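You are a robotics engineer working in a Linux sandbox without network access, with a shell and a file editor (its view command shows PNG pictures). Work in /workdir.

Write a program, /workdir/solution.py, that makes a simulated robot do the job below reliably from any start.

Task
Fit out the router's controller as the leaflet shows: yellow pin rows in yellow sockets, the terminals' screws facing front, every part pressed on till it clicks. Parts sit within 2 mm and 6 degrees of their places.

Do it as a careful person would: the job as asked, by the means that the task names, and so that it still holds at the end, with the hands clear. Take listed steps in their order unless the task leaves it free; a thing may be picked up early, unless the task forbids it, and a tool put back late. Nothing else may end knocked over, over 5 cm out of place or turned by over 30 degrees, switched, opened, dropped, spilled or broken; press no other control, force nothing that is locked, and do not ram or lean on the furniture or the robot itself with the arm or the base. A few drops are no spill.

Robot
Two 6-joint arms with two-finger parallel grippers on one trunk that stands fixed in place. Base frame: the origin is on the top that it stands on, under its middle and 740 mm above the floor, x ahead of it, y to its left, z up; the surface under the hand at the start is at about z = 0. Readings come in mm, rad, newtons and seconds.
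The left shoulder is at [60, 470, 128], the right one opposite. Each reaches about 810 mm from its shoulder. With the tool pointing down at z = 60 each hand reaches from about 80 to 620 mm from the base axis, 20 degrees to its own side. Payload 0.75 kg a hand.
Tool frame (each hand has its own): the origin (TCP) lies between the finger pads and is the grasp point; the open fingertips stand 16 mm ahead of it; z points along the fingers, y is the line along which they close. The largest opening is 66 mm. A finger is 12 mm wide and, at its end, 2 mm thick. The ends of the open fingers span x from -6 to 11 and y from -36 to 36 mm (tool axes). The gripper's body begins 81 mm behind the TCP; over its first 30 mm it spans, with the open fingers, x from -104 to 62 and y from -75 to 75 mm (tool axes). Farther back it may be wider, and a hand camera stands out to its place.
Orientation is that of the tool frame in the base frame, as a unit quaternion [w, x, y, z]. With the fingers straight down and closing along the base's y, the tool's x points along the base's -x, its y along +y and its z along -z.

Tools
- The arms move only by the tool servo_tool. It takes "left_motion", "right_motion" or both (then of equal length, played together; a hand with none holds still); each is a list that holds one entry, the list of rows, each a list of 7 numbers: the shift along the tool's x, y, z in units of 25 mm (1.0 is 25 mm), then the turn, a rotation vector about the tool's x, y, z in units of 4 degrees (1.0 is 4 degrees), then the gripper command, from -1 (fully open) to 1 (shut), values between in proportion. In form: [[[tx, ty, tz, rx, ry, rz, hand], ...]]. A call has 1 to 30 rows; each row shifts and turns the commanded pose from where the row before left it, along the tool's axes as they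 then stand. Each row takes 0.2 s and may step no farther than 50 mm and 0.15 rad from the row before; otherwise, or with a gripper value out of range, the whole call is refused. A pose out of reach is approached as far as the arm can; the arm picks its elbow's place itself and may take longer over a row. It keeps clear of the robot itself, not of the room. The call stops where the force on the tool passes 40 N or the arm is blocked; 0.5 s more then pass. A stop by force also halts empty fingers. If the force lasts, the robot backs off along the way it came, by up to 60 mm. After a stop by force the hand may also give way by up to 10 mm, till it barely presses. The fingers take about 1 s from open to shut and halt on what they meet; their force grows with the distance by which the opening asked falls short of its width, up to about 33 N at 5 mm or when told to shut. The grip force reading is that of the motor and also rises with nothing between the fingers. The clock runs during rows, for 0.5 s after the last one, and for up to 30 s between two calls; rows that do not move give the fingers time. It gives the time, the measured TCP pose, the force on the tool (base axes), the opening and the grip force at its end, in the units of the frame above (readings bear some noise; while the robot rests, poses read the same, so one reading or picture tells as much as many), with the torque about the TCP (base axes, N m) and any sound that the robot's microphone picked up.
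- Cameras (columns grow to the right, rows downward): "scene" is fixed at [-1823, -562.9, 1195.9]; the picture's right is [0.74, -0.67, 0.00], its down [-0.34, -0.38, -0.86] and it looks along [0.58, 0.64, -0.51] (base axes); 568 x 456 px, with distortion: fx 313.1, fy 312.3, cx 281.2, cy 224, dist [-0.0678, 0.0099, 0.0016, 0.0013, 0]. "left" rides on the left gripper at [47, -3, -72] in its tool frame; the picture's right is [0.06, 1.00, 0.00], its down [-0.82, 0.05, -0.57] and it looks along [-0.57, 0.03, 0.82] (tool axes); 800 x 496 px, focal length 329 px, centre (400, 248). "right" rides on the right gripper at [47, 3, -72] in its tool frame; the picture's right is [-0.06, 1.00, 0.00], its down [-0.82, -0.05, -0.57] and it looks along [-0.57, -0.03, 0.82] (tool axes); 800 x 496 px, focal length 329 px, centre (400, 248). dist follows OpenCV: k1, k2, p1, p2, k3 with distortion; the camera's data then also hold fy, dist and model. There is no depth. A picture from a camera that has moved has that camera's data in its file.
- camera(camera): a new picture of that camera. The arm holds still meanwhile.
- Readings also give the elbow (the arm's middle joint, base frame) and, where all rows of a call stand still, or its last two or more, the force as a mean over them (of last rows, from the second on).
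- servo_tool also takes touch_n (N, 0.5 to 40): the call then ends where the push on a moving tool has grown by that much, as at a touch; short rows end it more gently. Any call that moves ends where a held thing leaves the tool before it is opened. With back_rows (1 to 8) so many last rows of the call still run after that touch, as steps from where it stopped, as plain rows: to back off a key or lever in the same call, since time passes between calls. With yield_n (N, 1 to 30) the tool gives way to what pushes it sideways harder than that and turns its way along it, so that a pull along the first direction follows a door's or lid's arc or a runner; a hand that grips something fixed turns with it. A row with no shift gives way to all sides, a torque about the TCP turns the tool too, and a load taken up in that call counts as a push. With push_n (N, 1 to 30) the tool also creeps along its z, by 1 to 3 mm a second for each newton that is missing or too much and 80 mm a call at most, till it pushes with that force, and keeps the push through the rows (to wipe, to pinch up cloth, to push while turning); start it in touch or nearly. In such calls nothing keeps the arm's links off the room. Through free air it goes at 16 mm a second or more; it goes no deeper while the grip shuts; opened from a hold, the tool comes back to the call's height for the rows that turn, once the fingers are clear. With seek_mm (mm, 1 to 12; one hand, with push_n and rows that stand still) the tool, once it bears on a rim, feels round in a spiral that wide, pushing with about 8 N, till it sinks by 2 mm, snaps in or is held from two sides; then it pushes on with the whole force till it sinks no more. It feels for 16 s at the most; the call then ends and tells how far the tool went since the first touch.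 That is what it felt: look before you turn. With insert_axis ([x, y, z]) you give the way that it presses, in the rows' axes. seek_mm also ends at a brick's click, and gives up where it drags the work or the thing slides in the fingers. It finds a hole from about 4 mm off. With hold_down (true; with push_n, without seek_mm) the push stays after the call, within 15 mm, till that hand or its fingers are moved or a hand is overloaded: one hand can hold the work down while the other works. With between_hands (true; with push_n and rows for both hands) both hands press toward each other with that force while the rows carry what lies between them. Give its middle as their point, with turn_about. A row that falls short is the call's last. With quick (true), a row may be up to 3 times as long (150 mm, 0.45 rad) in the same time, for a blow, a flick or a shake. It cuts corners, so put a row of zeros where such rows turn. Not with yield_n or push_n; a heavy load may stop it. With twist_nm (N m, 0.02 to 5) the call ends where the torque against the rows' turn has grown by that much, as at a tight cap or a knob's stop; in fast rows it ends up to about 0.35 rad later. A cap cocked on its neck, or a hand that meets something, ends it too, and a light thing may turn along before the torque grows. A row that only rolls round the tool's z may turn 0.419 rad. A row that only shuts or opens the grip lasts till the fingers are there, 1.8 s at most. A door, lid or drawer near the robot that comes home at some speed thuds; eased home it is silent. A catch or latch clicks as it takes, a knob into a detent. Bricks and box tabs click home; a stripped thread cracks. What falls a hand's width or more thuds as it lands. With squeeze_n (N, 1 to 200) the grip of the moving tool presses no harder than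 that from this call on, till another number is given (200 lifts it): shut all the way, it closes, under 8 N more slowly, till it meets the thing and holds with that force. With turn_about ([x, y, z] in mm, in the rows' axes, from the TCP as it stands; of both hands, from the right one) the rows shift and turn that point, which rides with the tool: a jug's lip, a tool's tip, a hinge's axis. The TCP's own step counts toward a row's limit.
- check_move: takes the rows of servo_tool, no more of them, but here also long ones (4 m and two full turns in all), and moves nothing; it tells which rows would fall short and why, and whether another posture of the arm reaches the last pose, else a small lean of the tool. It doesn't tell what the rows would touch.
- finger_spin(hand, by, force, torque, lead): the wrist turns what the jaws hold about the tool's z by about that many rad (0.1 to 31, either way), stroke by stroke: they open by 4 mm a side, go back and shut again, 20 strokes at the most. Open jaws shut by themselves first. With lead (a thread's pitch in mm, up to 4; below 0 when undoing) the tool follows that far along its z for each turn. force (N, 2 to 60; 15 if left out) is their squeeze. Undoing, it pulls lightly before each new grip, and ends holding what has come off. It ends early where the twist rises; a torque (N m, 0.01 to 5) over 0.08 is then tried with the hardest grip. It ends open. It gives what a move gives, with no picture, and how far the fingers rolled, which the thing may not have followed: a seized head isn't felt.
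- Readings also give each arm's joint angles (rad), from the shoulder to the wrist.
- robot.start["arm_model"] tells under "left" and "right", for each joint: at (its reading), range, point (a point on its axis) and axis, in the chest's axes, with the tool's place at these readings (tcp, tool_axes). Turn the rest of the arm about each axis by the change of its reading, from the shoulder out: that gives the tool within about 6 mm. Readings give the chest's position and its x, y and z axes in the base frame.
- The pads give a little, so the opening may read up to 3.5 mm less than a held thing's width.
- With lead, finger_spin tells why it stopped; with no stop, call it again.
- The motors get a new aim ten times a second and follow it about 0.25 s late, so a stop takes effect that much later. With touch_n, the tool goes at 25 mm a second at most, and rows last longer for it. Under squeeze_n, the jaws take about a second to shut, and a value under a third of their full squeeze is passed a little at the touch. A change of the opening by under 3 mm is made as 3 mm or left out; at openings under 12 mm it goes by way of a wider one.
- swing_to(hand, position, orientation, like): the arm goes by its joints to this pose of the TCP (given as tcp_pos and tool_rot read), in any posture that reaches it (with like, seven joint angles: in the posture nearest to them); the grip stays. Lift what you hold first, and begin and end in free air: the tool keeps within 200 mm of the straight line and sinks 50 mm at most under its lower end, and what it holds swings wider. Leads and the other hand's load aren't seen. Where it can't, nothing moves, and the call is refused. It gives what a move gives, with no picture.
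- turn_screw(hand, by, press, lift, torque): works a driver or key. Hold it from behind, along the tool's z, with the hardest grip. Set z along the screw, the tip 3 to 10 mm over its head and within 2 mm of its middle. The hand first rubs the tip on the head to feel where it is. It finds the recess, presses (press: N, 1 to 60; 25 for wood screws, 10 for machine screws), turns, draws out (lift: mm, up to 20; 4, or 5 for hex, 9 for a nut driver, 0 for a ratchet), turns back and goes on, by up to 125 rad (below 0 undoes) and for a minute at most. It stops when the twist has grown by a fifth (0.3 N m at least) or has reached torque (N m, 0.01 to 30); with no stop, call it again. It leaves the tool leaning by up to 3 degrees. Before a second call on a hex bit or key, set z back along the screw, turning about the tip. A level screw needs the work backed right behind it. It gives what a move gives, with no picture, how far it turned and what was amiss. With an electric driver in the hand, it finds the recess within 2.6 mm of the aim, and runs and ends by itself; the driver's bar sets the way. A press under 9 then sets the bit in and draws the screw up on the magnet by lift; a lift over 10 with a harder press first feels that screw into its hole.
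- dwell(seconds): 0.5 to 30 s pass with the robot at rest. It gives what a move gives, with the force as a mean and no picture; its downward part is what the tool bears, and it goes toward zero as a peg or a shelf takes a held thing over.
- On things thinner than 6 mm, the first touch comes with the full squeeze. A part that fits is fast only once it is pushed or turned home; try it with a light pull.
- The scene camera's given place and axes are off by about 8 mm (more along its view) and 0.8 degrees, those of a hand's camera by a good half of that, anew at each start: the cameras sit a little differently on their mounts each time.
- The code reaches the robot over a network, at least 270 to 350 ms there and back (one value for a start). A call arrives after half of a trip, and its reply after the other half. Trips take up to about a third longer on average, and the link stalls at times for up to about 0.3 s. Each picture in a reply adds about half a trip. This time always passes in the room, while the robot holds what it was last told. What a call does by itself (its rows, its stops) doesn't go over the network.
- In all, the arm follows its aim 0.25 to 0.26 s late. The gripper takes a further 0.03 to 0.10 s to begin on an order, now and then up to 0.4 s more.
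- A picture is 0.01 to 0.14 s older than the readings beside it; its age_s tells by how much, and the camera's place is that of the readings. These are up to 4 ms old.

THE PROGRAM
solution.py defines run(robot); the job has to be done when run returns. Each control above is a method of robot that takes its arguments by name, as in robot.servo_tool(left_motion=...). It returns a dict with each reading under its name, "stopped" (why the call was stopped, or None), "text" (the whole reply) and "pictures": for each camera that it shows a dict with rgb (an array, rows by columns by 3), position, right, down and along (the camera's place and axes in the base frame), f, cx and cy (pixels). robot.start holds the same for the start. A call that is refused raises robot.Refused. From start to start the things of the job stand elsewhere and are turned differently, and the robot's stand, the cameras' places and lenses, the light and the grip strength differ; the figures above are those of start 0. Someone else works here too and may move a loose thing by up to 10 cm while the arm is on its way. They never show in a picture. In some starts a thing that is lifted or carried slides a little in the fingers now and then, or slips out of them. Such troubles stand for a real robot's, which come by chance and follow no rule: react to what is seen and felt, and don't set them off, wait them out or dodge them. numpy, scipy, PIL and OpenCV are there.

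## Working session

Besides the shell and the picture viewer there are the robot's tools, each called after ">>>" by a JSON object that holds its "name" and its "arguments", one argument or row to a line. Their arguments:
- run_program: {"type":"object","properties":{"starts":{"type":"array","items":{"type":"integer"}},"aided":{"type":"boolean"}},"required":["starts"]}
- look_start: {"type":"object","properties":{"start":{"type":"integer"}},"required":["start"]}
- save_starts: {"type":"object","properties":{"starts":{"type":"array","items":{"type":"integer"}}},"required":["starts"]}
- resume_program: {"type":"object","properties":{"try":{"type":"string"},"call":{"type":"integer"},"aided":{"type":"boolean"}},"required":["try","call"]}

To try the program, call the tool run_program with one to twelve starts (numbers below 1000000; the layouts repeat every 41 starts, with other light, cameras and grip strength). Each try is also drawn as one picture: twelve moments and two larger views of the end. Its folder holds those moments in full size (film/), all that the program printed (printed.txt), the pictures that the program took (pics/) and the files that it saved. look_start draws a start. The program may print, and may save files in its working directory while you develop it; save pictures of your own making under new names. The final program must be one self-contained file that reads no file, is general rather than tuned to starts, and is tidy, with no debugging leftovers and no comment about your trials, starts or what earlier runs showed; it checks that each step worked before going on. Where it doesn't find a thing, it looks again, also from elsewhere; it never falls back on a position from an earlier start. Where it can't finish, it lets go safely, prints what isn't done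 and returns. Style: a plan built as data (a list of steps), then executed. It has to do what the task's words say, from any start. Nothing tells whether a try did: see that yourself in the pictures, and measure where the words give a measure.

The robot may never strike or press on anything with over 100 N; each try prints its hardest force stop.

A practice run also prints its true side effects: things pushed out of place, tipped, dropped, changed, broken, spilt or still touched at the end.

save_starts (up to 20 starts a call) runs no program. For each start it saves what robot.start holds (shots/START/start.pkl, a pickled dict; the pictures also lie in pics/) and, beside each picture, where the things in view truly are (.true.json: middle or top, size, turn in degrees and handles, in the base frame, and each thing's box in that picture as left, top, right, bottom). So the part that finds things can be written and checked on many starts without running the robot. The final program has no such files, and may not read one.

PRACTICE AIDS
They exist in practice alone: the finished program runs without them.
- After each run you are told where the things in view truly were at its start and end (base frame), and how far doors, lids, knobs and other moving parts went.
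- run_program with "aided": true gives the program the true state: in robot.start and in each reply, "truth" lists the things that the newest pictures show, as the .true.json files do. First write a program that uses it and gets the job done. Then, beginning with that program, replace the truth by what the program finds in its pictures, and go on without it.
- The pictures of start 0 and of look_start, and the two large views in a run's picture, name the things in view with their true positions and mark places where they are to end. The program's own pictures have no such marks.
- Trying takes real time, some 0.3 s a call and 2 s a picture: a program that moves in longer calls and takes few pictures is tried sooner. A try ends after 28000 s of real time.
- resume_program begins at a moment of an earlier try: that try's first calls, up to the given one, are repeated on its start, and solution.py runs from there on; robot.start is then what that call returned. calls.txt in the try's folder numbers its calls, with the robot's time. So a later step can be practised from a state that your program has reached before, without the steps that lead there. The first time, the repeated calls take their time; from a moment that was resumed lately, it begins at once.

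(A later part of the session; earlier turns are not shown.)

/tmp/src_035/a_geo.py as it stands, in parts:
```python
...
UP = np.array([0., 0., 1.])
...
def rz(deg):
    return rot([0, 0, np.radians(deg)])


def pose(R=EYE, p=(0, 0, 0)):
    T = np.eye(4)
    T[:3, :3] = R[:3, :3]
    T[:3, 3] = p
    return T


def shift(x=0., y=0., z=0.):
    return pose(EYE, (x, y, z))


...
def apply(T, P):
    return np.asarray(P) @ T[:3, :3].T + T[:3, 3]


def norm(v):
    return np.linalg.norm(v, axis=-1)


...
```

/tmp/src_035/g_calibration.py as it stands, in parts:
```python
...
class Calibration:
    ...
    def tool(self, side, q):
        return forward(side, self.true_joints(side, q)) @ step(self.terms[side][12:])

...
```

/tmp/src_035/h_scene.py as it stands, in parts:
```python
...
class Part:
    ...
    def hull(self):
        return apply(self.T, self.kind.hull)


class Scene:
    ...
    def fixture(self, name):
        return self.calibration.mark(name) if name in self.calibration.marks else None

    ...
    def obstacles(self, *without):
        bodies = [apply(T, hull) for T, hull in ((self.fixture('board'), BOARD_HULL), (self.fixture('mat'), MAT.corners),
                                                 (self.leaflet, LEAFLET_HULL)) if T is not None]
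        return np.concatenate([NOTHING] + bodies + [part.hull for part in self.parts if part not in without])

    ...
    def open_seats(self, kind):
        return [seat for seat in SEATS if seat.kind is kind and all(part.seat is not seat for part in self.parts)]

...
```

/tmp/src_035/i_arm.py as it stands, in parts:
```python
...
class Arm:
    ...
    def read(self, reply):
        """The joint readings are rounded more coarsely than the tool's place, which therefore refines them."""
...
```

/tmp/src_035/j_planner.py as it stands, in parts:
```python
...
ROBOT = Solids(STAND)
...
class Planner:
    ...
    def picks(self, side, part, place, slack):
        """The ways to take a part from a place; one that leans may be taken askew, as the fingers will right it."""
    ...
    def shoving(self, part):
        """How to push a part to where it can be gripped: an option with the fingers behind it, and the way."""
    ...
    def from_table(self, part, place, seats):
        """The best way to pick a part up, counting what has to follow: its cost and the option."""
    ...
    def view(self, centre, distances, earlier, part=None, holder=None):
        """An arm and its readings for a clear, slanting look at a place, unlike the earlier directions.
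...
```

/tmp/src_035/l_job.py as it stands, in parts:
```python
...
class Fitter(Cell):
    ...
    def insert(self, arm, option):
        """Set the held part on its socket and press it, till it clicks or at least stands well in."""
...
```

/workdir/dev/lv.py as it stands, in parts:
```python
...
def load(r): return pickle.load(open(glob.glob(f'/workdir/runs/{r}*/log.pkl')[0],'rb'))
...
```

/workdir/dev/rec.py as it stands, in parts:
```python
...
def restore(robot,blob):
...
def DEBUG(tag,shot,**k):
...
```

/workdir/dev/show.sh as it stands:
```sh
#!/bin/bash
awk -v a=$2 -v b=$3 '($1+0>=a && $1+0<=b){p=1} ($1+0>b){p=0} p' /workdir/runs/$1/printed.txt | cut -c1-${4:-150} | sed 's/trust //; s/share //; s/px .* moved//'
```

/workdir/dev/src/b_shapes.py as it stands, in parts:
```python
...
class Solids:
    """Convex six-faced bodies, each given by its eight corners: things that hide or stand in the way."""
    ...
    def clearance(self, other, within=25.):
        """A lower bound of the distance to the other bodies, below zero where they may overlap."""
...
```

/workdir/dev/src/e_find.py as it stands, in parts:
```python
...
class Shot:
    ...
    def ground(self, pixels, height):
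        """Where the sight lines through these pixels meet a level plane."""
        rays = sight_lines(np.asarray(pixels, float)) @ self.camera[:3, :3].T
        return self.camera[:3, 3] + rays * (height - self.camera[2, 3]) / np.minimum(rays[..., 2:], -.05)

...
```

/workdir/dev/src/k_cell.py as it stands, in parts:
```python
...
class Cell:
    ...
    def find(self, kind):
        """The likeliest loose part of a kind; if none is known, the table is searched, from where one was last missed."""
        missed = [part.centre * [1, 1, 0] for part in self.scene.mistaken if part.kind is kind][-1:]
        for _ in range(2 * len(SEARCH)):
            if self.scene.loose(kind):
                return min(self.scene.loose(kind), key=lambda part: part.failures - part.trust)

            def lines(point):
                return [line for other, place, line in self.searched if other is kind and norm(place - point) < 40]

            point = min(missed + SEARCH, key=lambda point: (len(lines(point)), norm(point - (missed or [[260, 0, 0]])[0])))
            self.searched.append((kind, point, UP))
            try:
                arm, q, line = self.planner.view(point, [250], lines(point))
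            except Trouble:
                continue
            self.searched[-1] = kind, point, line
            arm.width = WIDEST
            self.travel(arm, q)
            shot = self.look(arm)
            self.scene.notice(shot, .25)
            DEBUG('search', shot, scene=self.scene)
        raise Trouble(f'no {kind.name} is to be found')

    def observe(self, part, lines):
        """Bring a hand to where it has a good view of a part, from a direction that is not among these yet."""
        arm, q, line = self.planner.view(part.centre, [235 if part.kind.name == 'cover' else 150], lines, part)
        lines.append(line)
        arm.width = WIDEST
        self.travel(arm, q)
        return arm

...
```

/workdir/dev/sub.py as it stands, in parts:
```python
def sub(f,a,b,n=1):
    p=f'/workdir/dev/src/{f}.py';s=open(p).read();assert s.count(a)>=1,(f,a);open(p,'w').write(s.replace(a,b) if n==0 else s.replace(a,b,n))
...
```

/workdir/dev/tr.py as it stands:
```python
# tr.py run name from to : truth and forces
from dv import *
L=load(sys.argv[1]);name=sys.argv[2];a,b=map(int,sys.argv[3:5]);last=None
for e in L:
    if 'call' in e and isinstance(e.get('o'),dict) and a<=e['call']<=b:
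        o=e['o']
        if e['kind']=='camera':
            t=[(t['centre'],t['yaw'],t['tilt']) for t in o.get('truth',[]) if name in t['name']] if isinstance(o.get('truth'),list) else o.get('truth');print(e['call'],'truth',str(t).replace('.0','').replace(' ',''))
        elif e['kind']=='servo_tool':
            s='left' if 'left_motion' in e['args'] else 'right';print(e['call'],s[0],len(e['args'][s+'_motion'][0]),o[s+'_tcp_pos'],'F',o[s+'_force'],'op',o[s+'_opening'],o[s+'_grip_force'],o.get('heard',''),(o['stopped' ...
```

```bash
cd /workdir/dev; grep -m1 surveyed ../runs/038_start62/printed.txt; cat src/j_planner.py
```

```text
26 surveyed board [262.45  50.47   0.  ] mod[487,360,12]0.82 kno[355,28,9]0.93 mot[329,289,21]0.88 mot[283,250,16]0.94 fus[284,30,12]0.74 dri[306,159,8]0.75 rel[141,243,9]0.93 mot[235,270,23]0.71 pow[229,228,22]0.79 dri[158,388,11]0.77 dri[386,89,10]0.79 fan[268,-248,15]0.97 cov[83,-154,7]0.96


# ---------------------------------------------------------------- grasps

FINGERTIP = np.array([2.6, 0., 16.])


class Grasp:
    """A way to hold a part: the tool's pose in the part's frame, the width held, and how unsteady the hold is."""

    def __init__(self, T, width, cost=0.):
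        self.T, self.width, self.cost = T, round(width, 1), cost

    def hand(self, *spares):
        return apply(self.T, np.concatenate([hand_corners(self.width + spares[0])]
                                            + [finger_corners(self.width + spare) for spare in spares[1:]]))


@functools.lru_cache(None)
def grasps(kind):
    """All ways in which the fingertips can lie on one of a part's pads."""
    found, hull, grid = [], Solids(kind.hull), np.linspace(-.95, .95, 20)
    angles = range(-30, 31, 15) if kind.stands else range(-180, 180, 15)
    for axis, pad, cost in kind.pads:
        middle, half, along = pad.mean(0), np.ptp(pad, axis=0) / 2, EYE[1 - axis]
        face = middle + half * (grid[:, None, None] * along + grid[:, None] * UP).reshape(-1, 3)
        for angle, across in itertools.product(np.radians(angles), (EYE[axis], -EYE[axis])):
            ahead = along * np.sin(angle) - UP * np.cos(angle)
            R = np.array([np.cross(across, ahead), across, ahead]).T
            wide, width, deep = half @ np.abs(R) * [1, 2, 1]
            for depth, aside in itertools.product((3.3, 4.6, 6.5, 9, 12), (0,) if kind.stands else (0, -3.5, 3.5, -7, 7)):
                if depth > 2 * deep + 3 or abs(aside) > max(wide - 2, 0):
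                    continue
                T = pose(R, middle + R @ ([aside, 0, depth - deep] - FINGERTIP))
                x, _, z = (FINGERTIP - apply(inv(T), face)).T
                touched = (z > 1.5) & (np.abs(x) < 4.7 + .28 * z)
                area = touched.mean() * 4 * half[2] * (half @ along)
                if area > 9 and Solids(apply(T, finger_corners(width + 1, front=17))).clearance(hull, 1) > 0:
                    found.append(Grasp(T, width, cost + 28 / area + .05 * abs(face[touched].mean(0) @ along)))
    spins = kind.twins[:len(kind.twins) // 2] if kind.shape.round[0] else kind.twins[:1]
    return [Grasp(spin @ grasp.T, grasp.width, grasp.cost) for spin in spins for grasp in found]


# ---------------------------------------------------------------- planning

EASY_LOW = np.array([-2.9, -1.7, .58, -2.9, .22, -2.92])
EASY_HIGH = np.array([2.9, 1.16, 2.85, 2.9, 2.1, 2.92])
ROBOT = Solids(STAND)
OTHER = {'left': 'right', 'right': 'left'}
HOVER, STAND_OFF = 38., 60.
MEETING_TURNS = [rz(a) @ ry(tilt) @ rz(roll - a) @ DOWN for tilt in (0, 22, 45, 68, 90)
                 for a in range(0, 360 if tilt else 1, 30) for roll in range(0, 360, 20)]
SHOVES = [(0, 8, 1), (90, 0, 0), (180, 8, .3), (270, 0, 0)]  # the hand's turn to the way, the opening and the cost
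MEETING_PLACES = [(x, y, 175) for x in (210, 280) for y in (-90, 0, 90)]


def strain(q):
    """How near the joints are to their ends; infinite beyond them."""
    room = -np.ones(1) if q is None else np.minimum(q - EASY_LOW, EASY_HIGH - q)
    return np.inf if room.min() < 0 else float((np.maximum(1 - room / .3, 0) ** 2).sum())


def shortfall(value, wanted):
    return max(1 - value / wanted, 0) ** 2


def home(side):
    return pose(DOWN, (280, np.sign(SHOULDER[side][1]) * 390, 270))


class Option:
    """One arm's grasp of a part at some place, the opening to come and go with, and what speaks against it.

    approach is the tool's pose in the part's frame before the fingers shut; seat and twin tell where the part goes.
    """

    def __init__(self, cost, side, grasp, opening):
        self.cost, self.side, self.grasp, self.opening = cost, side, grasp, opening
        self.approach, self.seat, self.twin = grasp.T, None, None


def cheapest_first(options):
    return sorted(filter(None, options), key=lambda option: option.cost)


class Planner:
    """Works out grasps, hand-overs, views and routes that keep clear of everything known."""

    def __init__(self, scene, arms):
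        self.scene, self.arms, self.calibration = scene, arms, scene.calibration

    def room(self, *without, arm=None):
        bodies = [SURROUNDINGS, STAND, self.scene.obstacles(*without, *(arm.part for arm in self.arms.values()))]
        if arm:
            bodies.append(arm.partner.bodies(arm.partner.q))
        return Solids(np.concatenate(bodies))

    def reach(self, side, *poses):
        return max(strain(self.calibration.joints(side, T)) for T in poses)

    def option(self, side, place, grasp, room, slack=0.):
        """How well a hand can be on a part that rests at this place, if it can."""
        T = place @ grasp.T
        if T[2, 2] > -.76 or strain(inverse(side, T @ shift(z=-10))) > 9 and norm(T[:3, 3] - SHOULDER[side]) > 720:
            return None
        cost = grasp.cost + 4 * (1 + T[2, 2]) + self.reach(side, T, T @ shift(z=-HOVER), shift(z=HOVER) @ T)
        if cost == np.inf:
            return None
        cost += max(norm(T[:2, 3] - SHOULDER[side][:2]) - 540, 0) / 100
        body = Solids(apply(T, hand_corners(grasp.width + 8)[2:])).clearance(room, 15)
        tips = Solids([apply(T, finger_corners(grasp.width + spare)) for spare in (0, 4.5)]).clearance(room, 2)
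        if body < 2 - slack or tips < .2 - slack:
            return None
        openings = []
        for spare, penalty in ((14, 0), (8.5, .35), (4.5, 1.2)):
            opening = min(grasp.width + spare, WIDEST)
            beside = Solids(apply(T, finger_corners(opening, front=13.5))).clearance(room, 3)
            openings.append((penalty + 2.5 * shortfall(beside, 2.7), opening))
            if beside > 2.5:
                break
        penalty, opening = min(openings)
        penalty += 4 * shortfall(Solids(apply(T, HAND_BODY)).clearance(ROBOT, 40), 40)
        return Option(cost + penalty + shortfall(body, 15) + .4 * shortfall(tips, 2), side, grasp, opening)

    def picks(self, side, part, place, slack):
        """The ways to take a part from a place; one that leans may be taken askew, as the fingers will right it."""
        room, options = self.room(part), []
        for grasp in grasps(part.kind):
            slope = np.degrees(np.arcsin(np.clip((place @ grasp.T)[2, 1], -1, 1)))
            for skew in {0, np.clip(slope, -18, 18) * (8 < abs(slope) < 58)}:
                approach = grasp.T @ shift(z=13) @ pose(rx(skew)) @ shift(z=-13)
                option = self.option(side, place @ approach @ inv(grasp.T), grasp, room, slack)
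                if option:
                    option.approach = approach
                    option.cost += abs(skew) / 14 + part.doubt(side, grasp)
                    options.append(option)
        return cheapest_first(options)

    def seating(self, side, grasp, seats, room, slack=0.):
        """The best of the seats for a part held in this way, if any can be reached."""
        options = []
        for seat in seats:
            for twin in seat.kind.twins:
                option = self.option(side, self.scene.fixture('board') @ seat.T @ twin, grasp, room, slack)
                if option:
                    option.seat, option.twin = seat, twin
                    option.cost += 10 * (1 + grasp.T[2, 2])
                    options.append(option)
        return min(options, key=lambda option: option.cost, default=None)

    def tamping(self, part, spot):
        """The best way to set the fingertips on a spot of a part's top."""
        width, room = {'cover': 42, 'fan': 24}.get(part.kind.name, 0), self.room(part)
        above = np.r_[spot + [0, .52 * width], 100]
        top = np.r_[spot, 100 - part.kind.shape.cast(above, np.array([[1e-4, 1e-4, -1]]))[0][0]]
        tips = [Grasp(pose(rz(a) @ ry(tilt) @ DOWN, top) @ shift(*-FINGERTIP), width)
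                for a in range(0, 360, 90) for tilt in (0, -15, 15)]
        options = cheapest_first(self.option(side, part.T, grasp, room, 2) for side in self.arms for grasp in tips)
        if not options:
            raise Trouble(f'the top of the {part.kind.name} cannot be reached')
        return options[0]

    def shoving(self, part):
        """How to push a part to where it can be gripped: an option with the fingers behind it, and the way."""
        room, floor, choices = self.room(part), self.scene.ground(part.centre), []
        place = shift(z=floor - part.hull[..., 2].min()) @ part.T
        hull = apply(place, part.kind.hull)
        for angle, length in itertools.product(range(0, 360, 45), (25, 50)):
            way = rz(angle) @ [length, 0, 0]
            if Solids(np.concatenate([hull + t * way + UP for t in (.25, .5, .75, 1)])).clearance(room) < 0:
                continue
            picks = cheapest_first(pick for side in self.arms for pick in self.picks(side, part, shift(*way) @ place, 0))
            for (yaw, width, cost), tilt, cant in itertools.product(SHOVES, (-20, 0, 20), (-20, 0, 20)) if picks else ():
                T = pose(rz(angle) @ ry(tilt) @ rx(cant) @ rz(yaw) @ DOWN, part.centre) @ shift(*-FINGERTIP)
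                T = shift(z=floor + .6 - apply(T, finger_corners(width + 4.5))[..., 2].min()) @ T
                while Solids(apply(T, finger_corners(width))).clearance(Solids(hull), 3) < 2.5:
                    T = shift(*-unit(way)) @ T
                grasp = Grasp(inv(place) @ T, width, cost + (tilt + 2 * abs(cant)) / 20)
                for side in self.arms:
                    option = self.option(side, place, grasp, room)
                    if option and all(self.option(side, shift(*t * way) @ place, grasp, room) for t in (.5, 1)):
                        remote = norm(part.centre + way - [260, 0, 0]) / 30
                        choices.append((picks[0].cost + option.cost + part.doubt(side, grasp) + remote, option, way))
        if not choices:
            raise Trouble(f'there is no way to take hold of the {part.kind.name}')
        return min(choices, key=lambda choice: choice[0])[1:]

    def seatings(self, side, part, seats):
        room = self.room(part)
        options = [self.seating(side, grasp, seats, room) for grasp in grasps(part.kind) if grasp.T[2, 2] < -.76]
        for option in filter(None, options):
            option.cost += part.doubt(side, option.grasp)
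        return cheapest_first(options)

    def blocker(self, seats, held=None):
        """A loose part that is in the way of these seats, if there is one."""
        above = Solids([apply(self.scene.fixture('board') @ shift(z=z) @ seat.T, seat.kind.hull)
                        for seat in seats for z in (0, 15)])
        near = [(Solids(part.hull).clearance(above, 60), part) for part in self.scene.loose()
                if part.trust > .3 and part is not held]
        distance, part = min(near, key=lambda pair: pair[0], default=(60, None))
        ways = (self.seatings(side, Part(seats[0].kind), seats) for side in self.arms)
        return part if distance < 8 or (distance < 60 and not any(ways)) else None

    @staticmethod
    def crossing(giver, taker):
        """The cost of two hands holding one part at once, and the opening that the second comes with."""
        if giver.T[:3, 2] @ taker.T[:3, 2] > .4:
            return np.inf, None
        first, choices = Solids(giver.hand(2, 9)), []
        for spare, penalty in ((14, 0), (9, .35)):
            hand = taker.hand(spare, 2)
            fingers = Solids(hand).clearance(first, 4)
            if fingers > .8:
                body = Solids(hand[4:-2]).clearance(first, 20)
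                choices.append((penalty + 2.5 * shortfall(fingers, 4) + shortfall(body, 20), taker.width + spare))
            if not .8 < fingers < 3:
                break
        return min(choices, default=(np.inf, None))

    def best_pair(self, firsts, seconds, tries=2500):
        """The cheapest pair of a giver's and a taker's option, with the taker's opening for the hand-over."""
        best = (np.inf, None, None, None)
        pairs = [(a.cost + b.cost, a, b) for a in firsts for b in seconds if a.grasp.T[:3, 2] @ b.grasp.T[:3, 2] < .4]
        for cost, a, b in sorted(pairs, key=lambda pair: pair[0])[:tries]:
            if cost > best[0] - .15:
                break
            extra, opening = self.crossing(a.grasp, b.grasp)
            if cost + extra < best[0]:
                best = cost + extra, a, b, opening
        return best

    def from_table(self, part, place, seats):
        """The best way to pick a part up, counting what has to follow: its cost and the option."""
        ways, room = [], self.room(part)
        sunk = self.scene.ground(apply(place, part.kind.shape.middle)) - apply(place, part.kind.hull)[..., 2].min()
        place = shift(z=np.clip(sunk, 0, 6)) @ place
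        for slack in (0, 1.2, 2.4):
            picks = {side: self.picks(side, part, place, slack) for side in self.arms}
            if any(picks.values()):
                break
        for side, options in picks.items():
            for pick in options:
                if ways and pick.cost + pick.grasp.cost > min(way[0] for way in ways):
                    break
                seating = self.seating(side, pick.grasp, seats, room) if pick.grasp.T[2, 2] < -.76 else None
                ways.append((pick.cost + (seating.cost if seating else 12 + pick.cost), pick))
        for side, options in picks.items():
            if options and not part.kind.stands and min(way[0] for way in ways) > 6:
                cost, pick, _, _ = self.best_pair(options, self.seatings(OTHER[side], part, seats))
                ways.append((cost + 3, pick))
        return min(ways, key=lambda way: way[0], default=(np.inf, None))

    def free_spots(self, part):
        """Level places with room around them, those that both hands reach well first."""
        room, spots = self.room(), []
        size = part.kind.shape.radius + 3
        for x, y in itertools.product(range(90, 460, 30), range(-360, 361, 30)):
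            corners = block((x - size, x + size), (y - size, y + size), (0, 1))
            level = self.scene.ground(corners[0])
            if all(self.scene.ground(corner) == level for corner in corners[:4]):
                near = np.maximum(room.low - [x, y, 0], [x, y, 0] - room.high)[room.high[:, 2] > level + 1, :2]
                spare = norm(np.maximum(near, 0)).min() - size
                if spare > 0 and norm(self.scene.fixture('board')[:2, 3] - [x, y]) > 120:
                    spots.append((6 * shortfall(spare, 50) + np.hypot((x - 240) / 200, y / 130), (x, y, level)))
        return [spot for _, spot in sorted(spots)]

    def depot(self, arm, grasp):
        """Where and how to lay a held part down so that it is easy to take from there: its pose, and the option."""
        part, room, choices = arm.part, self.room(), []
        middle, seats = part.kind.shape.middle, self.scene.open_seats(part.kind)
        turns = [*(STANDING[::6] if part.kind.stands else FLAT[::3]),
                 *(rz(a) @ DOWN @ grasp.T[:3, :3].T for a in range(0, 360, 90))]
        for rank, spot in enumerate(self.free_spots(part)):
            for R in turns:
                points = (part.kind.hull.reshape(-1, 3) - middle) @ R.T
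                lowest = points[:, 2].min()
                fall = max(lowest - 1 - ((apply(grasp.T, finger_corners(grasp.width + 4.5)) - middle) @ R[2]).min(), 0)
                place = pose(R, np.add(spot, (fall - lowest) * UP) - R @ middle)
                option = self.option(arm.side, place, grasp, room, 1.5) if fall < 20 else None
                if option:
                    footing = np.ptp(points[points[:, 2] < lowest + 2.5, :2] @ R[:2], axis=0)
                    option.cost += .1 * rank + 12 * (np.sort(footing)[1] < -.6 * lowest) + 2 * (R[2, 2] < .9) + 3 * fall
                    choices.append((place, option))
            if choices and rank > 2:
                break
        best, back = [], None if choices else self.option(arm.side, part.found_at, grasp, room, 3)
        if back:
            return part.found_at, back
        for place, option in sorted(choices, key=lambda choice: choice[1].cost):
            if len(best) < 6 and all(gap(place, other)[1] > 40 for _, other, _ in best):
                best.append((option.cost + min(self.from_table(part, place, seats)[0], 40), place, option))
        if not best:
            raise Trouble(f'there is no room to lay the {part.kind.name} down')
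        return min(best, key=lambda choice: choice[0])[1:]

    def meeting(self, giver, taker, grasp):
        """Where to hold a part so that the other hand can take it with this grasp: the giver's readings."""
        between, choices = inv(grasp.T) @ inv(giver.hold), []
        for R, place in itertools.product(MEETING_TURNS, MEETING_PLACES):
            T = pose(R, place)
            given = T @ between
            if given[2, 2] < .3 and given[1, 2] * SHOULDER[giver.side][1] < 150:
                qs = inverse(taker.side, T), inverse(giver.side, given)
                cost = sum(map(strain, qs))
                if cost < np.inf:
                    choices.append((cost + .5 * R[2, 2] + sum(.1 * q[3] ** 2 + .03 * q[5] ** 2 + .5 * shortfall(q[4], .9)
                                                              for q in qs), T, given))
        room = self.room()
        for _, T, given in sorted(choices, key=lambda choice: choice[0])[:60]:
            if (self.reach(taker.side, T, T @ shift(z=-STAND_OFF)) < 1.5
                    and self.reach(giver.side, given, given @ shift(z=-STAND_OFF)) < 1.5):
                qs = self.calibration.joints(giver.side, given), self.calibration.joints(taker.side, T)
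                a, b = giver.bodies(qs[0]), taker.bodies(qs[1])
                if (min(Solids(a).clearance(room), Solids(b).clearance(room)) > 24
                        and min(Solids(a[:1]).clearance(Solids(b)), Solids(b[:1]).clearance(Solids(a))) > 24):
                    return qs[0]
        raise Trouble('the hands cannot meet')

    def view(self, centre, distances, earlier, part=None, holder=None):
        """An arm and its readings for a clear, slanting look at a place, unlike the earlier directions.

        A part that is held is looked at by the other arm, from low down and across the holder's line of sight.
        """
        choices, arms, tilts = [], self.arms.values(), (-25, -10, 5, 20, 35)
        room = screen = self.room(part)
        if holder:
            arms, tilts = [holder.partner], (20, 30, 40)
            now = holder.bodies(holder.q)
            screen = Solids(np.concatenate([room.corners, now[:1], now[3:-len(part.kind.hull)]]))
            room = Solids(np.concatenate([room.corners, now + 15 * UP, now - 25 * UP, now - HOVER * holder.tool[:3, 2]]))
        points = centre + (CORNERS * [40, 40, 0] if part is None else
                           .35 * np.ptp(part.kind.shape.points, axis=0) * CORNERS @ part.T[:3, :3].T)
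        for arm, yaw, tilt, distance in itertools.product(arms, range(-180, 180, 20), tilts, distances):
            R, mount = rz(yaw) @ ry(-tilt) @ DOWN, self.scene.mounts[arm.side]
            line = R @ ry(-28) @ UP
            T = pose(R, centre - distance * line - R @ mount[:3, 3])
            q = self.calibration.joints(arm.side, T)
            if strain(q) < np.inf:
                cost = strain(q) + abs(tilt - 7) / 25 + .15 * np.abs(q - arm.q).sum()
                cost += norm(T[:2, 3] - SHOULDER[arm.side][:2]) / 400
                cost += sum(2 * shortfall(norm(line - other), .7) for other in earlier)
                if holder:
                    cost += 6 * (1 - abs(line @ holder.tool[:3, 1])) + distance / 100
                elif part and 'terminal' in part.kind.name:
                    cost += 1.5 * (1 - abs(line @ part.T[:3, 0]))
                choices.append((cost + 4 * screen.hide((T @ mount)[:3, 3], points).mean(), arm, q, line))
        for _, arm, q, line in sorted(choices, key=lambda choice: choice[0]):
            bodies = Solids(arm.bodies(q, WIDEST))
            if bodies.clearance(room) > 16 and bodies.clearance(ROBOT, 40) > 30:
                return arm, q, line
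        raise Trouble('there is no clear view')

    def route(self, arm, goal):
        """Joint readings to go through, one after the other, so as to keep clear of everything."""
        room = self.room(arm=arm)
        ends = [(self.calibration.tool(arm.side, q), Solids(arm.bodies(q)).clearance(room)) for q in (arm.q, goal)]

        def around(T):
            moves = [shift(z=45) @ T, T @ shift(z=-60), shift(z=110) @ T,
                     shift(*(70 * unit(home(arm.side)[:3, 3] - T[:3, 3]) + 50 * UP)) @ T]
            return [q for q in (self.calibration.joints(arm.side, T) for T in moves) if strain(q) < np.inf]

        @functools.lru_cache(None)
        def clear(i, j):
            for q in np.linspace(nodes[i], nodes[j], 3 + int(np.abs(nodes[i] - nodes[j]) @ [30, 30, 22, 12, 12, 7]))[1:]:
                at = self.calibration.tool(arm.side, q)
                need = min([20] + [had - 2.5 + .25 * max(gap(T, at)[0] - 4, 0) for T, had in ends])
                if Solids(arm.bodies(q)).clearance(room, 21) < need:
                    return False
            return True

        leaving, coming = around(ends[0][0]), around(ends[1][0])
        hubs = [np.r_[inverse(arm.side, shift(x, -np.sign(SHOULDER[arm.side][1]) * y) @ home(arm.side))[:5], roll]
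                for x, y in ((0, 0), (-50, 170)) for roll in ((arm.q[5] + goal[5]) / 2, arm.q[5], goal[5])]
        nodes, first = [arm.q, goal, *leaving, *hubs, *coming], np.cumsum([2, len(leaving), len(hubs), len(coming)])
        stages = [[()] + [(i,) for i in range(a, b)] for a, b in zip(first, first[1:])]
        paths = [(0, *a, *b, *c, 1) for a, b, c in itertools.product(*stages)]
        paths.sort(key=lambda path: sum(.4 + np.abs(nodes[i] - nodes[j]).max() for i, j in zip(path, path[1:])))
        for path in paths:
            if all(clear(i, j) for i, j in zip(path, path[1:])):
                return [nodes[i] for i in path[1:]]
        trees, chance = ({0: (0,)}, {1: (1,)}), np.random.default_rng(len(nodes))
        for turn in range(1200):
            tree, other = trees[turn % 2], trees[1 - turn % 2]
            i = chance.choice(list(tree))
            nodes.append(nodes[i] + chance.normal(0, [1, .7, 1, 1.5, 1.5, 1.5]) * chance.choice([.04, .12, .3]))
            new = len(nodes) - 1
            if strain(nodes[new]) < np.inf and clear(i, new):
                tree[new] = tree[i] + (new,)
                j = min(other, key=lambda j: norm(nodes[j] - nodes[new]))
                if clear(new, j):
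                    path = tree[new] + other[j][::-1]
                    return [nodes[i] for i in (path[::-1] if turn % 2 else path)[1:]]
        raise Trouble(f'the {arm.side} arm has no clear way')
```

```bash
cd /workdir/dev; export OMP_NUM_THREADS=1 OPENBLAS_NUM_THREADS=1; cat > ed_tmp.py <<'E'
from sub import *
sub('k_cell','''        arm, q, line = self.planner.view(part.centre, [235 if part.kind.name == 'cover' else 150], lines, part)
''','''        nearest = 235 if part.kind.name == 'cover' else 150
        arm, q, line = self.planner.view(part.centre, (nearest, nearest + 50, nearest + 120), lines, part)
''')
sub('k_cell','''self.planner.view(point, [250], lines(point))''','''self.planner.view(point, (250, 320), lines(point))''')
sub('j_planner','''                if holder:
                    cost += 6 * (1 - abs(line @ holder.tool[:3, 1])) + distance / 100
''','''                cost += distance / (100 if holder else 15)
                if holder:
                    cost += 6 * (1 - abs(line @ holder.tool[:3, 1]))
''')
E
python3 ed_tmp.py; grep -n -A12 "^STAND" src/d_models.py src/a_geo.py src/b_shapes.py | cut -c1-170 | head -30; cat > t93.py <<'E'
from dv import *
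exec(open('rec.py').read());DEBUG=lambda *a,**k:None
S=pickle.load(open('/workdir/runs/038_start62/snaps.pkl','rb'));c=restore(None,S[26]);sc=c.scene;P=c.planner
name=sys.argv[1];part=[p for p in sc.parts if p.kind.name==name][0];sc.parts=[part];T0=part.T.copy();sc.leaflet=shift(90)@sc.leaflet
rng=np.random.default_rng(0);t=time.time()
print('     '+' '.join('%5d'%y for y in range(440,-441,-55)))
for x in (520,440,280,200,160,120,80,40):
    row=[]
    for y in range(440,-441,-55):
        m=apply(T0,part.kind.shape.middle);R=rz(rng.uniform(0,360));part.T=pose(R,np.array([x,y,m[2]])-R@m)@T0;part.T=shift(z=sc.ground(part.centre)-part.hull[...,2].min())@part.T
        if Solids(part.hull).clearance(ROBOT)<5 or sc.ground(part.centre): row.append('    .');continue
        try: a,q,l=P.view(part.centre,(150,200,270),[],part);v='%d'%(norm((sc.calibration.tool(a.side,q)@sc.mounts[a.side])[:3,3]-part.centre)/100*2-2+.2)
        except Trouble: v='X'
        o=[pk for side in c.arms for pk in P.picks(side,part,part.T,1.2)]
        if o: g='%d'%min(p.cost for p in o)
        else:
            try: P.shoving(part);g='s'
            except Trouble: g='X'
        row.append('%5s'%(v+'/'+g))
    print('%4d'%x,' '.join(row),flush=True)
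print(time.time()-t)
E
(timeout 550 python3 t93.py driver > /tmp/a.txt 2>&1 &  timeout 550 python3 t93.py fuse > /tmp/b.txt 2>&1; wait); cat /tmp/a.txt /tmp/b.txt
```

```text
src/b_shapes.py:224:STAND = stand_corners()
src/b_shapes.py-225-SURROUNDINGS = np.array([block((-400, 900), (-1200, 1200), (-50, 0)), block((660, 900), (-1200, 1200), (0, 900)),
src/b_shapes.py-226-                         block((170, 660), (-900, -490), (0, 55)), block((170, 660), (520, 900), (0, 55))])
       440   385   330   275   220   165   110    55     0   -55  -110  -165  -220  -275  -330  -385  -440
 520   1/0   1/0   1/0   1/0   1/0   1/0   1/2   1/2   1/s   1/2   1/1   1/1   1/1   1/1   1/1   1/0   1/0
 440   1/0   1/0   1/0   1/0   1/0   1/0   1/0   1/1   1/1   1/1   1/0   1/0   1/0   1/0   1/0   1/0   1/0
 280   1/0   1/3     .     .     .   1/2     .     .     .   1/1   1/0   1/0   1/0   1/0   1/0   1/0   1/0
 200   1/1   1/2     .     .     .   1/1   1/1   1/5   1/1   1/0   1/0   1/0   1/0   1/0   1/0   1/2   1/1
 160     .   2/3   1/1   1/0   1/0   1/0   1/0   1/0   1/0   1/1   1/0   1/0   1/0   1/0   1/1   1/1     .
 120     .     .   1/1   1/0   1/0   1/0   1/1   1/4   1/2   1/s   1/3   1/0   1/0   1/0   1/1     .     .
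  80     .     .   1/2   1/0   1/0   1/0   1/4   1/2   1/5   1/6   1/1   1/0   1/0   1/0   1/1     .     .
  40     .     .   1/1   1/0   1/0   1/1   1/s     .     .     .   1/3   1/0   1/0   1/0   1/1     .     .
61.02083420753479
       440   385   330   275   220   165   110    55     0   -55  -110  -165  -220  -275  -330  -385  -440
 520   1/1   1/1   1/1   1/1   1/1   1/1   1/s   1/3   1/4   1/3   1/2   1/2   1/1   1/1   1/1   1/1   1/1
 440   1/1   1/1   1/1   1/1   1/1   1/1   1/1   1/1   1/2   1/1   1/1   1/1   1/1   1/1   1/1   1/1   1/1
 280   1/1   1/X     .     .     .   1/5     .     .     .   1/X   1/1   1/1   1/1   1/1   1/1   1/1   1/1
 200   1/2   1/X     .     .     .   1/3   1/X   1/X   1/X   1/s   1/1   1/1   1/1   1/1   1/1   1/4   1/2
 160     .   2/3   1/1   1/1   1/1   1/1   1/1   1/1   1/1   1/1   1/1   1/1   1/1   1/1   1/1   1/6     .
 120     .     .   1/5   1/1   1/1   1/1   1/1   1/2   1/3   1/4   1/3   1/1   1/1   1/1   1/4     .     .
  80     .     .   1/2   1/1   1/1   1/1   1/2   1/s   1/s   1/s   1/2   1/1   1/1   1/1   1/4     .     .
  40     .     .   1/4   1/1   1/1   1/1   1/5     .     .     .   1/3   1/1   1/1   1/1   1/2     .     .
70.14000964164734
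```

```bash
cd /workdir/dev; export OMP_NUM_THREADS=1 OPENBLAS_NUM_THREADS=1; cat > t94.py <<'E'
from dv import *
exec(open('rec.py').read());DEBUG=lambda *a,**k:None
S=pickle.load(open('/workdir/runs/038_start62/snaps.pkl','rb'));c=restore(None,S[26]);sc=c.scene;P=c.planner
name=sys.argv[1];part=[p for p in sc.parts if p.kind.name==name][0];sc.parts=[part];T0=part.T.copy();B=sc.fixture('board')[:3,3]
fix=Solids(sc.obstacles(part));t=time.time()
for gapmm in (.5,4):
  for d in ((1,0),(-1,0),(0,-1)):
    row=[]
    for yaw in range(0,360,30):
        m=apply(T0,part.kind.shape.middle);R=rz(yaw);part.T=pose(R,np.array([B[0]+62*d[0],B[1]+95*d[1],m[2]])-R@m)@T0;part.T=shift(z=-part.hull[...,2].min())@part.T
        while Solids(part.hull+UP).clearance(fix)<gapmm: part.T=shift(.5*d[0],.5*d[1])@part.T
        o=P.from_table(part,part.T,sc.open_seats(part.kind))[1]
        if o: g='%d'%o.cost
        else:
            try: P.shoving(part);g='s'
            except Trouble: g='X'
        row.append('%2s'%g)
    print(gapmm,d,' '.join(row),flush=True)
print(time.time()-t)
E
timeout 550 python3 t94.py fuse; ./show.sh 038_start65 292 345 150 | grep -v -E "board edges|close_in"; ./show.sh 038_start66 36 60 150 | grep -v -E "board edges"; python3 tr.py 038_start66 driver 42 52 | cut -c1-230;  ./show.sh 038_start66 294 316 150 | grep -v -E "board edges"; python3 tr.py 038_start66 fuse 296 316 | cut -c1-230
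```

```text
0.5 (1, 0)  4  8 10  2  1  1  1  6  6  2  2  2
0.5 (-1, 0)  1  6  6  2  2  2  4  8 10  2  1  1
0.5 (0, -1)  4  2  1  1  2  2  2  1  2  2  4  6
4 (1, 0)  2  3  5  1  1  1  1  3  2  1  1  1
4 (-1, 0)  1  3  2  2  1  1  2  3  5  1  1  1
4 (0, -1)  3  2  1  1  1  1  2  1  1  2  2  3
112.05873417854309
294 examine fuse 0.93 1.00 moved [0.6, 1.2, -1.4, -130.9, -121.4, 7.9]
294 PICK fuse side right cost 2.18 at [379.0, -182.0, 1.0] tilt 88.14 width 19.1 opening 33.1 lean 2.34
300 gripped opening 18.0 width 19.1 miss [-0.7, 0.07, -0.71]
302 inspect fuse 0.92 0.91  [-0.6, 0.0, -0.2, 0.0, -0.3, 0.1]
302 PASS fuse side left cost 2.01 width 5.1 opening 19.1
305 inspect fuse 0.86 0.91  [-0.0, -0.0, -0.0, -0.0, 0.0, 0.0]
313 gripped opening 9.7 width 5.1 miss [0.06, -0.02, -0.9]
Backing off: the grip on the fuse is not right.
317 inspect fuse 0.59 0.91  [-0.0, -0.0, -0.0, 0.0, 0.0, -0.0]
317 PASS fuse side left cost 2.01 width 5.1 opening 19.1
320 inspect fuse 0.73 0.91  [-0.0, -0.0, -0.0, 0.0, 0.0, -0.0]
329 gripped opening 9.5 width 5.1 miss [-0.25, -0.4, 0.36]
Backing off: the grip on the fuse is not right.
333 inspect fuse 0.62 0.91  [-0.0, -0.0, -0.0, -0.0, 0.0, -0.0]
333 PASS fuse side left cost 1.95 width 5.1 opening 19.1
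338 inspect fuse 0.87 0.90  [-0.4, -0.0, -0.3, 0.2, 5.2, -0.1]
Backing off: the fuse is not as expected.
342 inspect fuse 0.87 0.90  [-0.0, 0.0, -0.0, 0.0, 0.0, -0.0]
342 PUT fuse side right place [189.5, 0.0, 2.0, 121.4, -0.2, -132.6]
36 gripped opening 19.7 width 20.3 miss [-0.79, -0.32, -0.1]
38 inspect driver 0.82 0.92  [-1.0, -0.0, -0.5, -0.5, -0.3, 0.9]
38 PASS driver side right cost 0.48 width 11.1 opening 25.1
41 inspect driver 0.44 0.91  [-1.3, -1.6, -1.0, 0.6, -35.5, 0.3]
43 close_in driver 0.46 1.00 moved [-1.3, 0.2, -1.0, -4.2, 0.3, -0.6]
45 close_in driver 0.40 1.00 moved [-0.0, 0.2, 0.1, -0.5, 0.0, 0.3]
48 close_in driver 0.28 1.00 moved [-2.8, 0.9, -1.2, -0.9, 0.7, -0.2]
Backing off: the right arm was held up.
57 inspect driver 0.42 0.91  [-0.0, 0.0, -0.0, 0.0, -0.0, 0.0]
57 PUT driver side left place [178.2, -10.8, 7.6, -89.8, 7.6, -7.6]
42 r 14 [293.4, -93.3, 237.7] F [1.3, 1.1, -1.4] op 25.7 0.0  
43 truth [([368,286,17],39,100),([276,-76,163],63,45)]
44 r 9 [289.8, -91.8, 217.0] F [0.0, -0.2, 1.6] op 25.7 0.0  
45 truth [([276,-75,163],63,45)]
46 r 8 [292.2, -88.8, 207.4] F [8.0, 0.2, 13.7] op 25.7 0.2  
48 truth [([278,-73,156],63,46)]
49 r 9 [294.8, -85.9, 200.6] F [2.2, -7.7, 11.7] op 25.7 0.1  
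50 r 14 [294.9, -86.3, 199.8] F [4.4, -7.1, 18.6] op 25.7 0.0  
51 r 13 [291.6, -86.2, 182.3] F [1.2, 0.8, -3.5] op 25.7 0.0  stopped in row 11 (left hand): the force on the tool passed its limit at 40 N (the reading
52 r 10 [300.1, -97.4, 228.1] F [5.7, 5.1, 2.9] op 25.7 0.0  
294 gripped opening 18.1 width 19.1 miss [0.68, 0.47, -1.61]
296 inspect fuse 0.85 0.90  [-1.5, 0.0, -1.6, 0.7, -1.9, -1.4]
296 PASS fuse side right cost 0.48 width 5.1 opening 19.1
299 inspect fuse 0.70 0.90  [-0.0, 0.0, -0.0, -0.0, 0.0, -0.0]
301 close_in fuse 0.85 1.00 moved [-0.3, -1.3, -3.0, -0.7, 0.2, -0.9]
303 close_in fuse 0.84 1.00 moved [0.1, 0.1, -0.6, -0.1, -0.0, -0.4]
305 close_in fuse 0.67 1.00 moved [-0.2, 0.1, -1.2, -0.1, 0.2, -0.3]
310 gripped opening 4.3 width 5.1 miss [-0.1, -1.19, -4.17]
Backing off: the left arm was held up.
The fuse has slipped out of the fingers.
296 truth [([458,321,43],123,89)]
297 l 19 [280.0, 389.1, 271.5] F [-2.6, 2.1, -4.2] op 18.1 28.6  
298 l 23 [222.4, 100.3, 156.8] F [0.9, -0.6, -1.6] op 18.1 28.7  
299 truth [([216,96,158],-57,22)]
300 r 22 [199.1, 70.1, 226.4] F [2.0, 13.9, 6.8] op 18.9 0.1  
301 truth [([216,96,158],-57,22)]
302 r 9 [203.8, 78.1, 206.3] F [-2.8, -13.6, -7.6] op 18.9 0.1  
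303 truth [([216,95,158],-57,22)]
304 r 8 [208.0, 83.0, 184.9] F [-1.4, -4.1, -2.1] op 18.9 0.0  
305 truth [([216,95,158],-57,22)]
306 r 8 [211.0, 88.6, 171.8] F [-1.7, -9.4, -6.3] op 18.9 0.1  
307 r 7 [211.5, 89.1, 179.3] F [-1.2, -4.1, -5.9] op 18.9 0.1  
308 r 8 [211.5, 88.6, 172.1] F [-1.4, -2.4, 0.8] op 18.9 0.1  
309 r 7 [211.5, 88.4, 178.4] F [0.1, -3.3, -6.5] op 18.9 0.1  
310 r 1 [209.7, 89.4, 180.3] F [1.8, 10.5, 0.3] op 4.3 28.8  
311 l 1 [222.9, 99.7, 158.2] F [0.3, -0.9, -0.1] op 28.1 0.0 thud stopped in row 1 (right hand): the held thing left the tool; the commanded pose is now the
312 l 10 [254.2, 114.4, 167.2] F [-0.3, 0.2, -1.9] op 28.1 0.0  
314 r 1 [209.5, 89.1, 180.7] F [-0.3, -0.1, 0.2] op 0.0 22.0  
315 r 1 [209.7, 88.5, 180.6] F [-2.1, -8.9, -3.5] op 10.0 0.0  
```

```bash
cd /workdir/dev; export OMP_NUM_THREADS=1 OPENBLAS_NUM_THREADS=1; python3 ov.py 038_start66 c310 38 41 43 45 48; cp /tmp/v/o.png /tmp/v/a.png; python3 ov.py 038_start65 c310 305 307 311 327 340;  python3 -c "
import cv2,numpy as np
a,b=(cv2.imread(f'/tmp/v/{n}.png') for n in 'ao');w=max(a.shape[1],b.shape[1]);p=lambda i:np.pad(i,((0,0),(0,w-i.shape[1]),(0,0)))
cv2.imwrite('/tmp/v/o.png',np.vstack([p(a),p(b)]))"; cat > t95.py <<'E'
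from dv import *
M=[];O=[]
for r in sorted(glob.glob('/workdir/runs/0[23][4689]_*/log.pkl')):
    run=r.split('/')[-2];L=[e for e in load(run) if e['kind']=='debug']
    for i,e in enumerate(L):
        if e['tag']=='gripped':
            F=[];j=i-1
            while L[j]['tag']=='follow' and not L[j]['free']: F.insert(0,L[j]);j-=1
            k=j
            while L[k]['tag'] not in('PICK','PASS'): k-=1
            M.append([*e['miss'],len(F),L[k]['tag']=='PASS'])
            if abs(e['miss'][2])>2 or abs(e['miss'][0])>2.3: print(run[:3],run[9:],e['call'],L[k]['tag'],L[k]['name'][:6],e['miss'].round(1),'band',(F[0]['band'][1:3]*1e3).round(1),*[(f['miss'][1:3]*f['sense'][1:3]*1e3).round().astype(int) for f in F])
M=np.array(M);print(len(M),np.bincount(M[:,3].astype(int)),np.percentile(np.abs(M[:,:3]),[50,90,99],axis=0))
E
python3 t95.py
```

```text
026 14 334 PICK motor  [-1.3 -0.2 -2.9] band [10.8  5.5] [ 0 -3] [-3 -3] [-3 -5]
026 15 244 PASS relay [-1.  -1.5 -2.8] band [8.7 5.3] [-1 -5] [-1 -2] [-2 -6]
026 17 108 PASS driver [-1.   3.1 -2.1] band [9.7 4.9] [-6 -3] [-3 -4] [-5 -4]
026 17 290 PICK fuse [ 0.3 -0.2 -2.2] band [11.   6.9] [4 1] [-1 -7] [-4  1]
026 18 343 PASS motor  [-1.  -0.4 -2. ] band [8.7 6.5] [-3 -6] [ 1 -6] [-1 -9]
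026 19 378 PICK motor  [ 0.  -2.1  2.7] band [8.6 6.4] [-4 -3] [-1 -2] [-4 -2]
029 47 438 PICK fuse [-1.2 -0.9 -2.4] band [10.4  5.1] [6 0] [6 0] [ 5 -1]
029 49 182 PICK module [ 0.9 -0.9 -2.7] band [9.6 6.5] [-6 -3] [-1 -3] [-4 -4]
034 88 296 PICK fuse [-0.3  0.3 -2.2] band [10.5  6.3] [6 0] [6 0] [7 0]
038 63 207 PICK relay [ 0.9  0.7 -2.7] band [7.4 5.2] [-4 -1] [-2 -6] [-4 -2]
038 64 158 PASS driver [-2.9 -3.3 -0.5] band [7.4 7.7] [-1  7] [-1  6] [-2  5]
038 64 272 PICK driver [ 1.5 -0.3 -2.8] band [9.3 7.8] [-5 -3] [-2 -9] [-9 -7]
038 66 310 PASS fuse [-0.1 -1.2 -4.2] band [12.   6.4] [ -4 -10] [-2 -1] [-9  4]
543 [418  57  27  41] [[0.38 0.4  0.42]
 [0.98 0.99 0.91]
 [1.26 1.48 2.68]]
```

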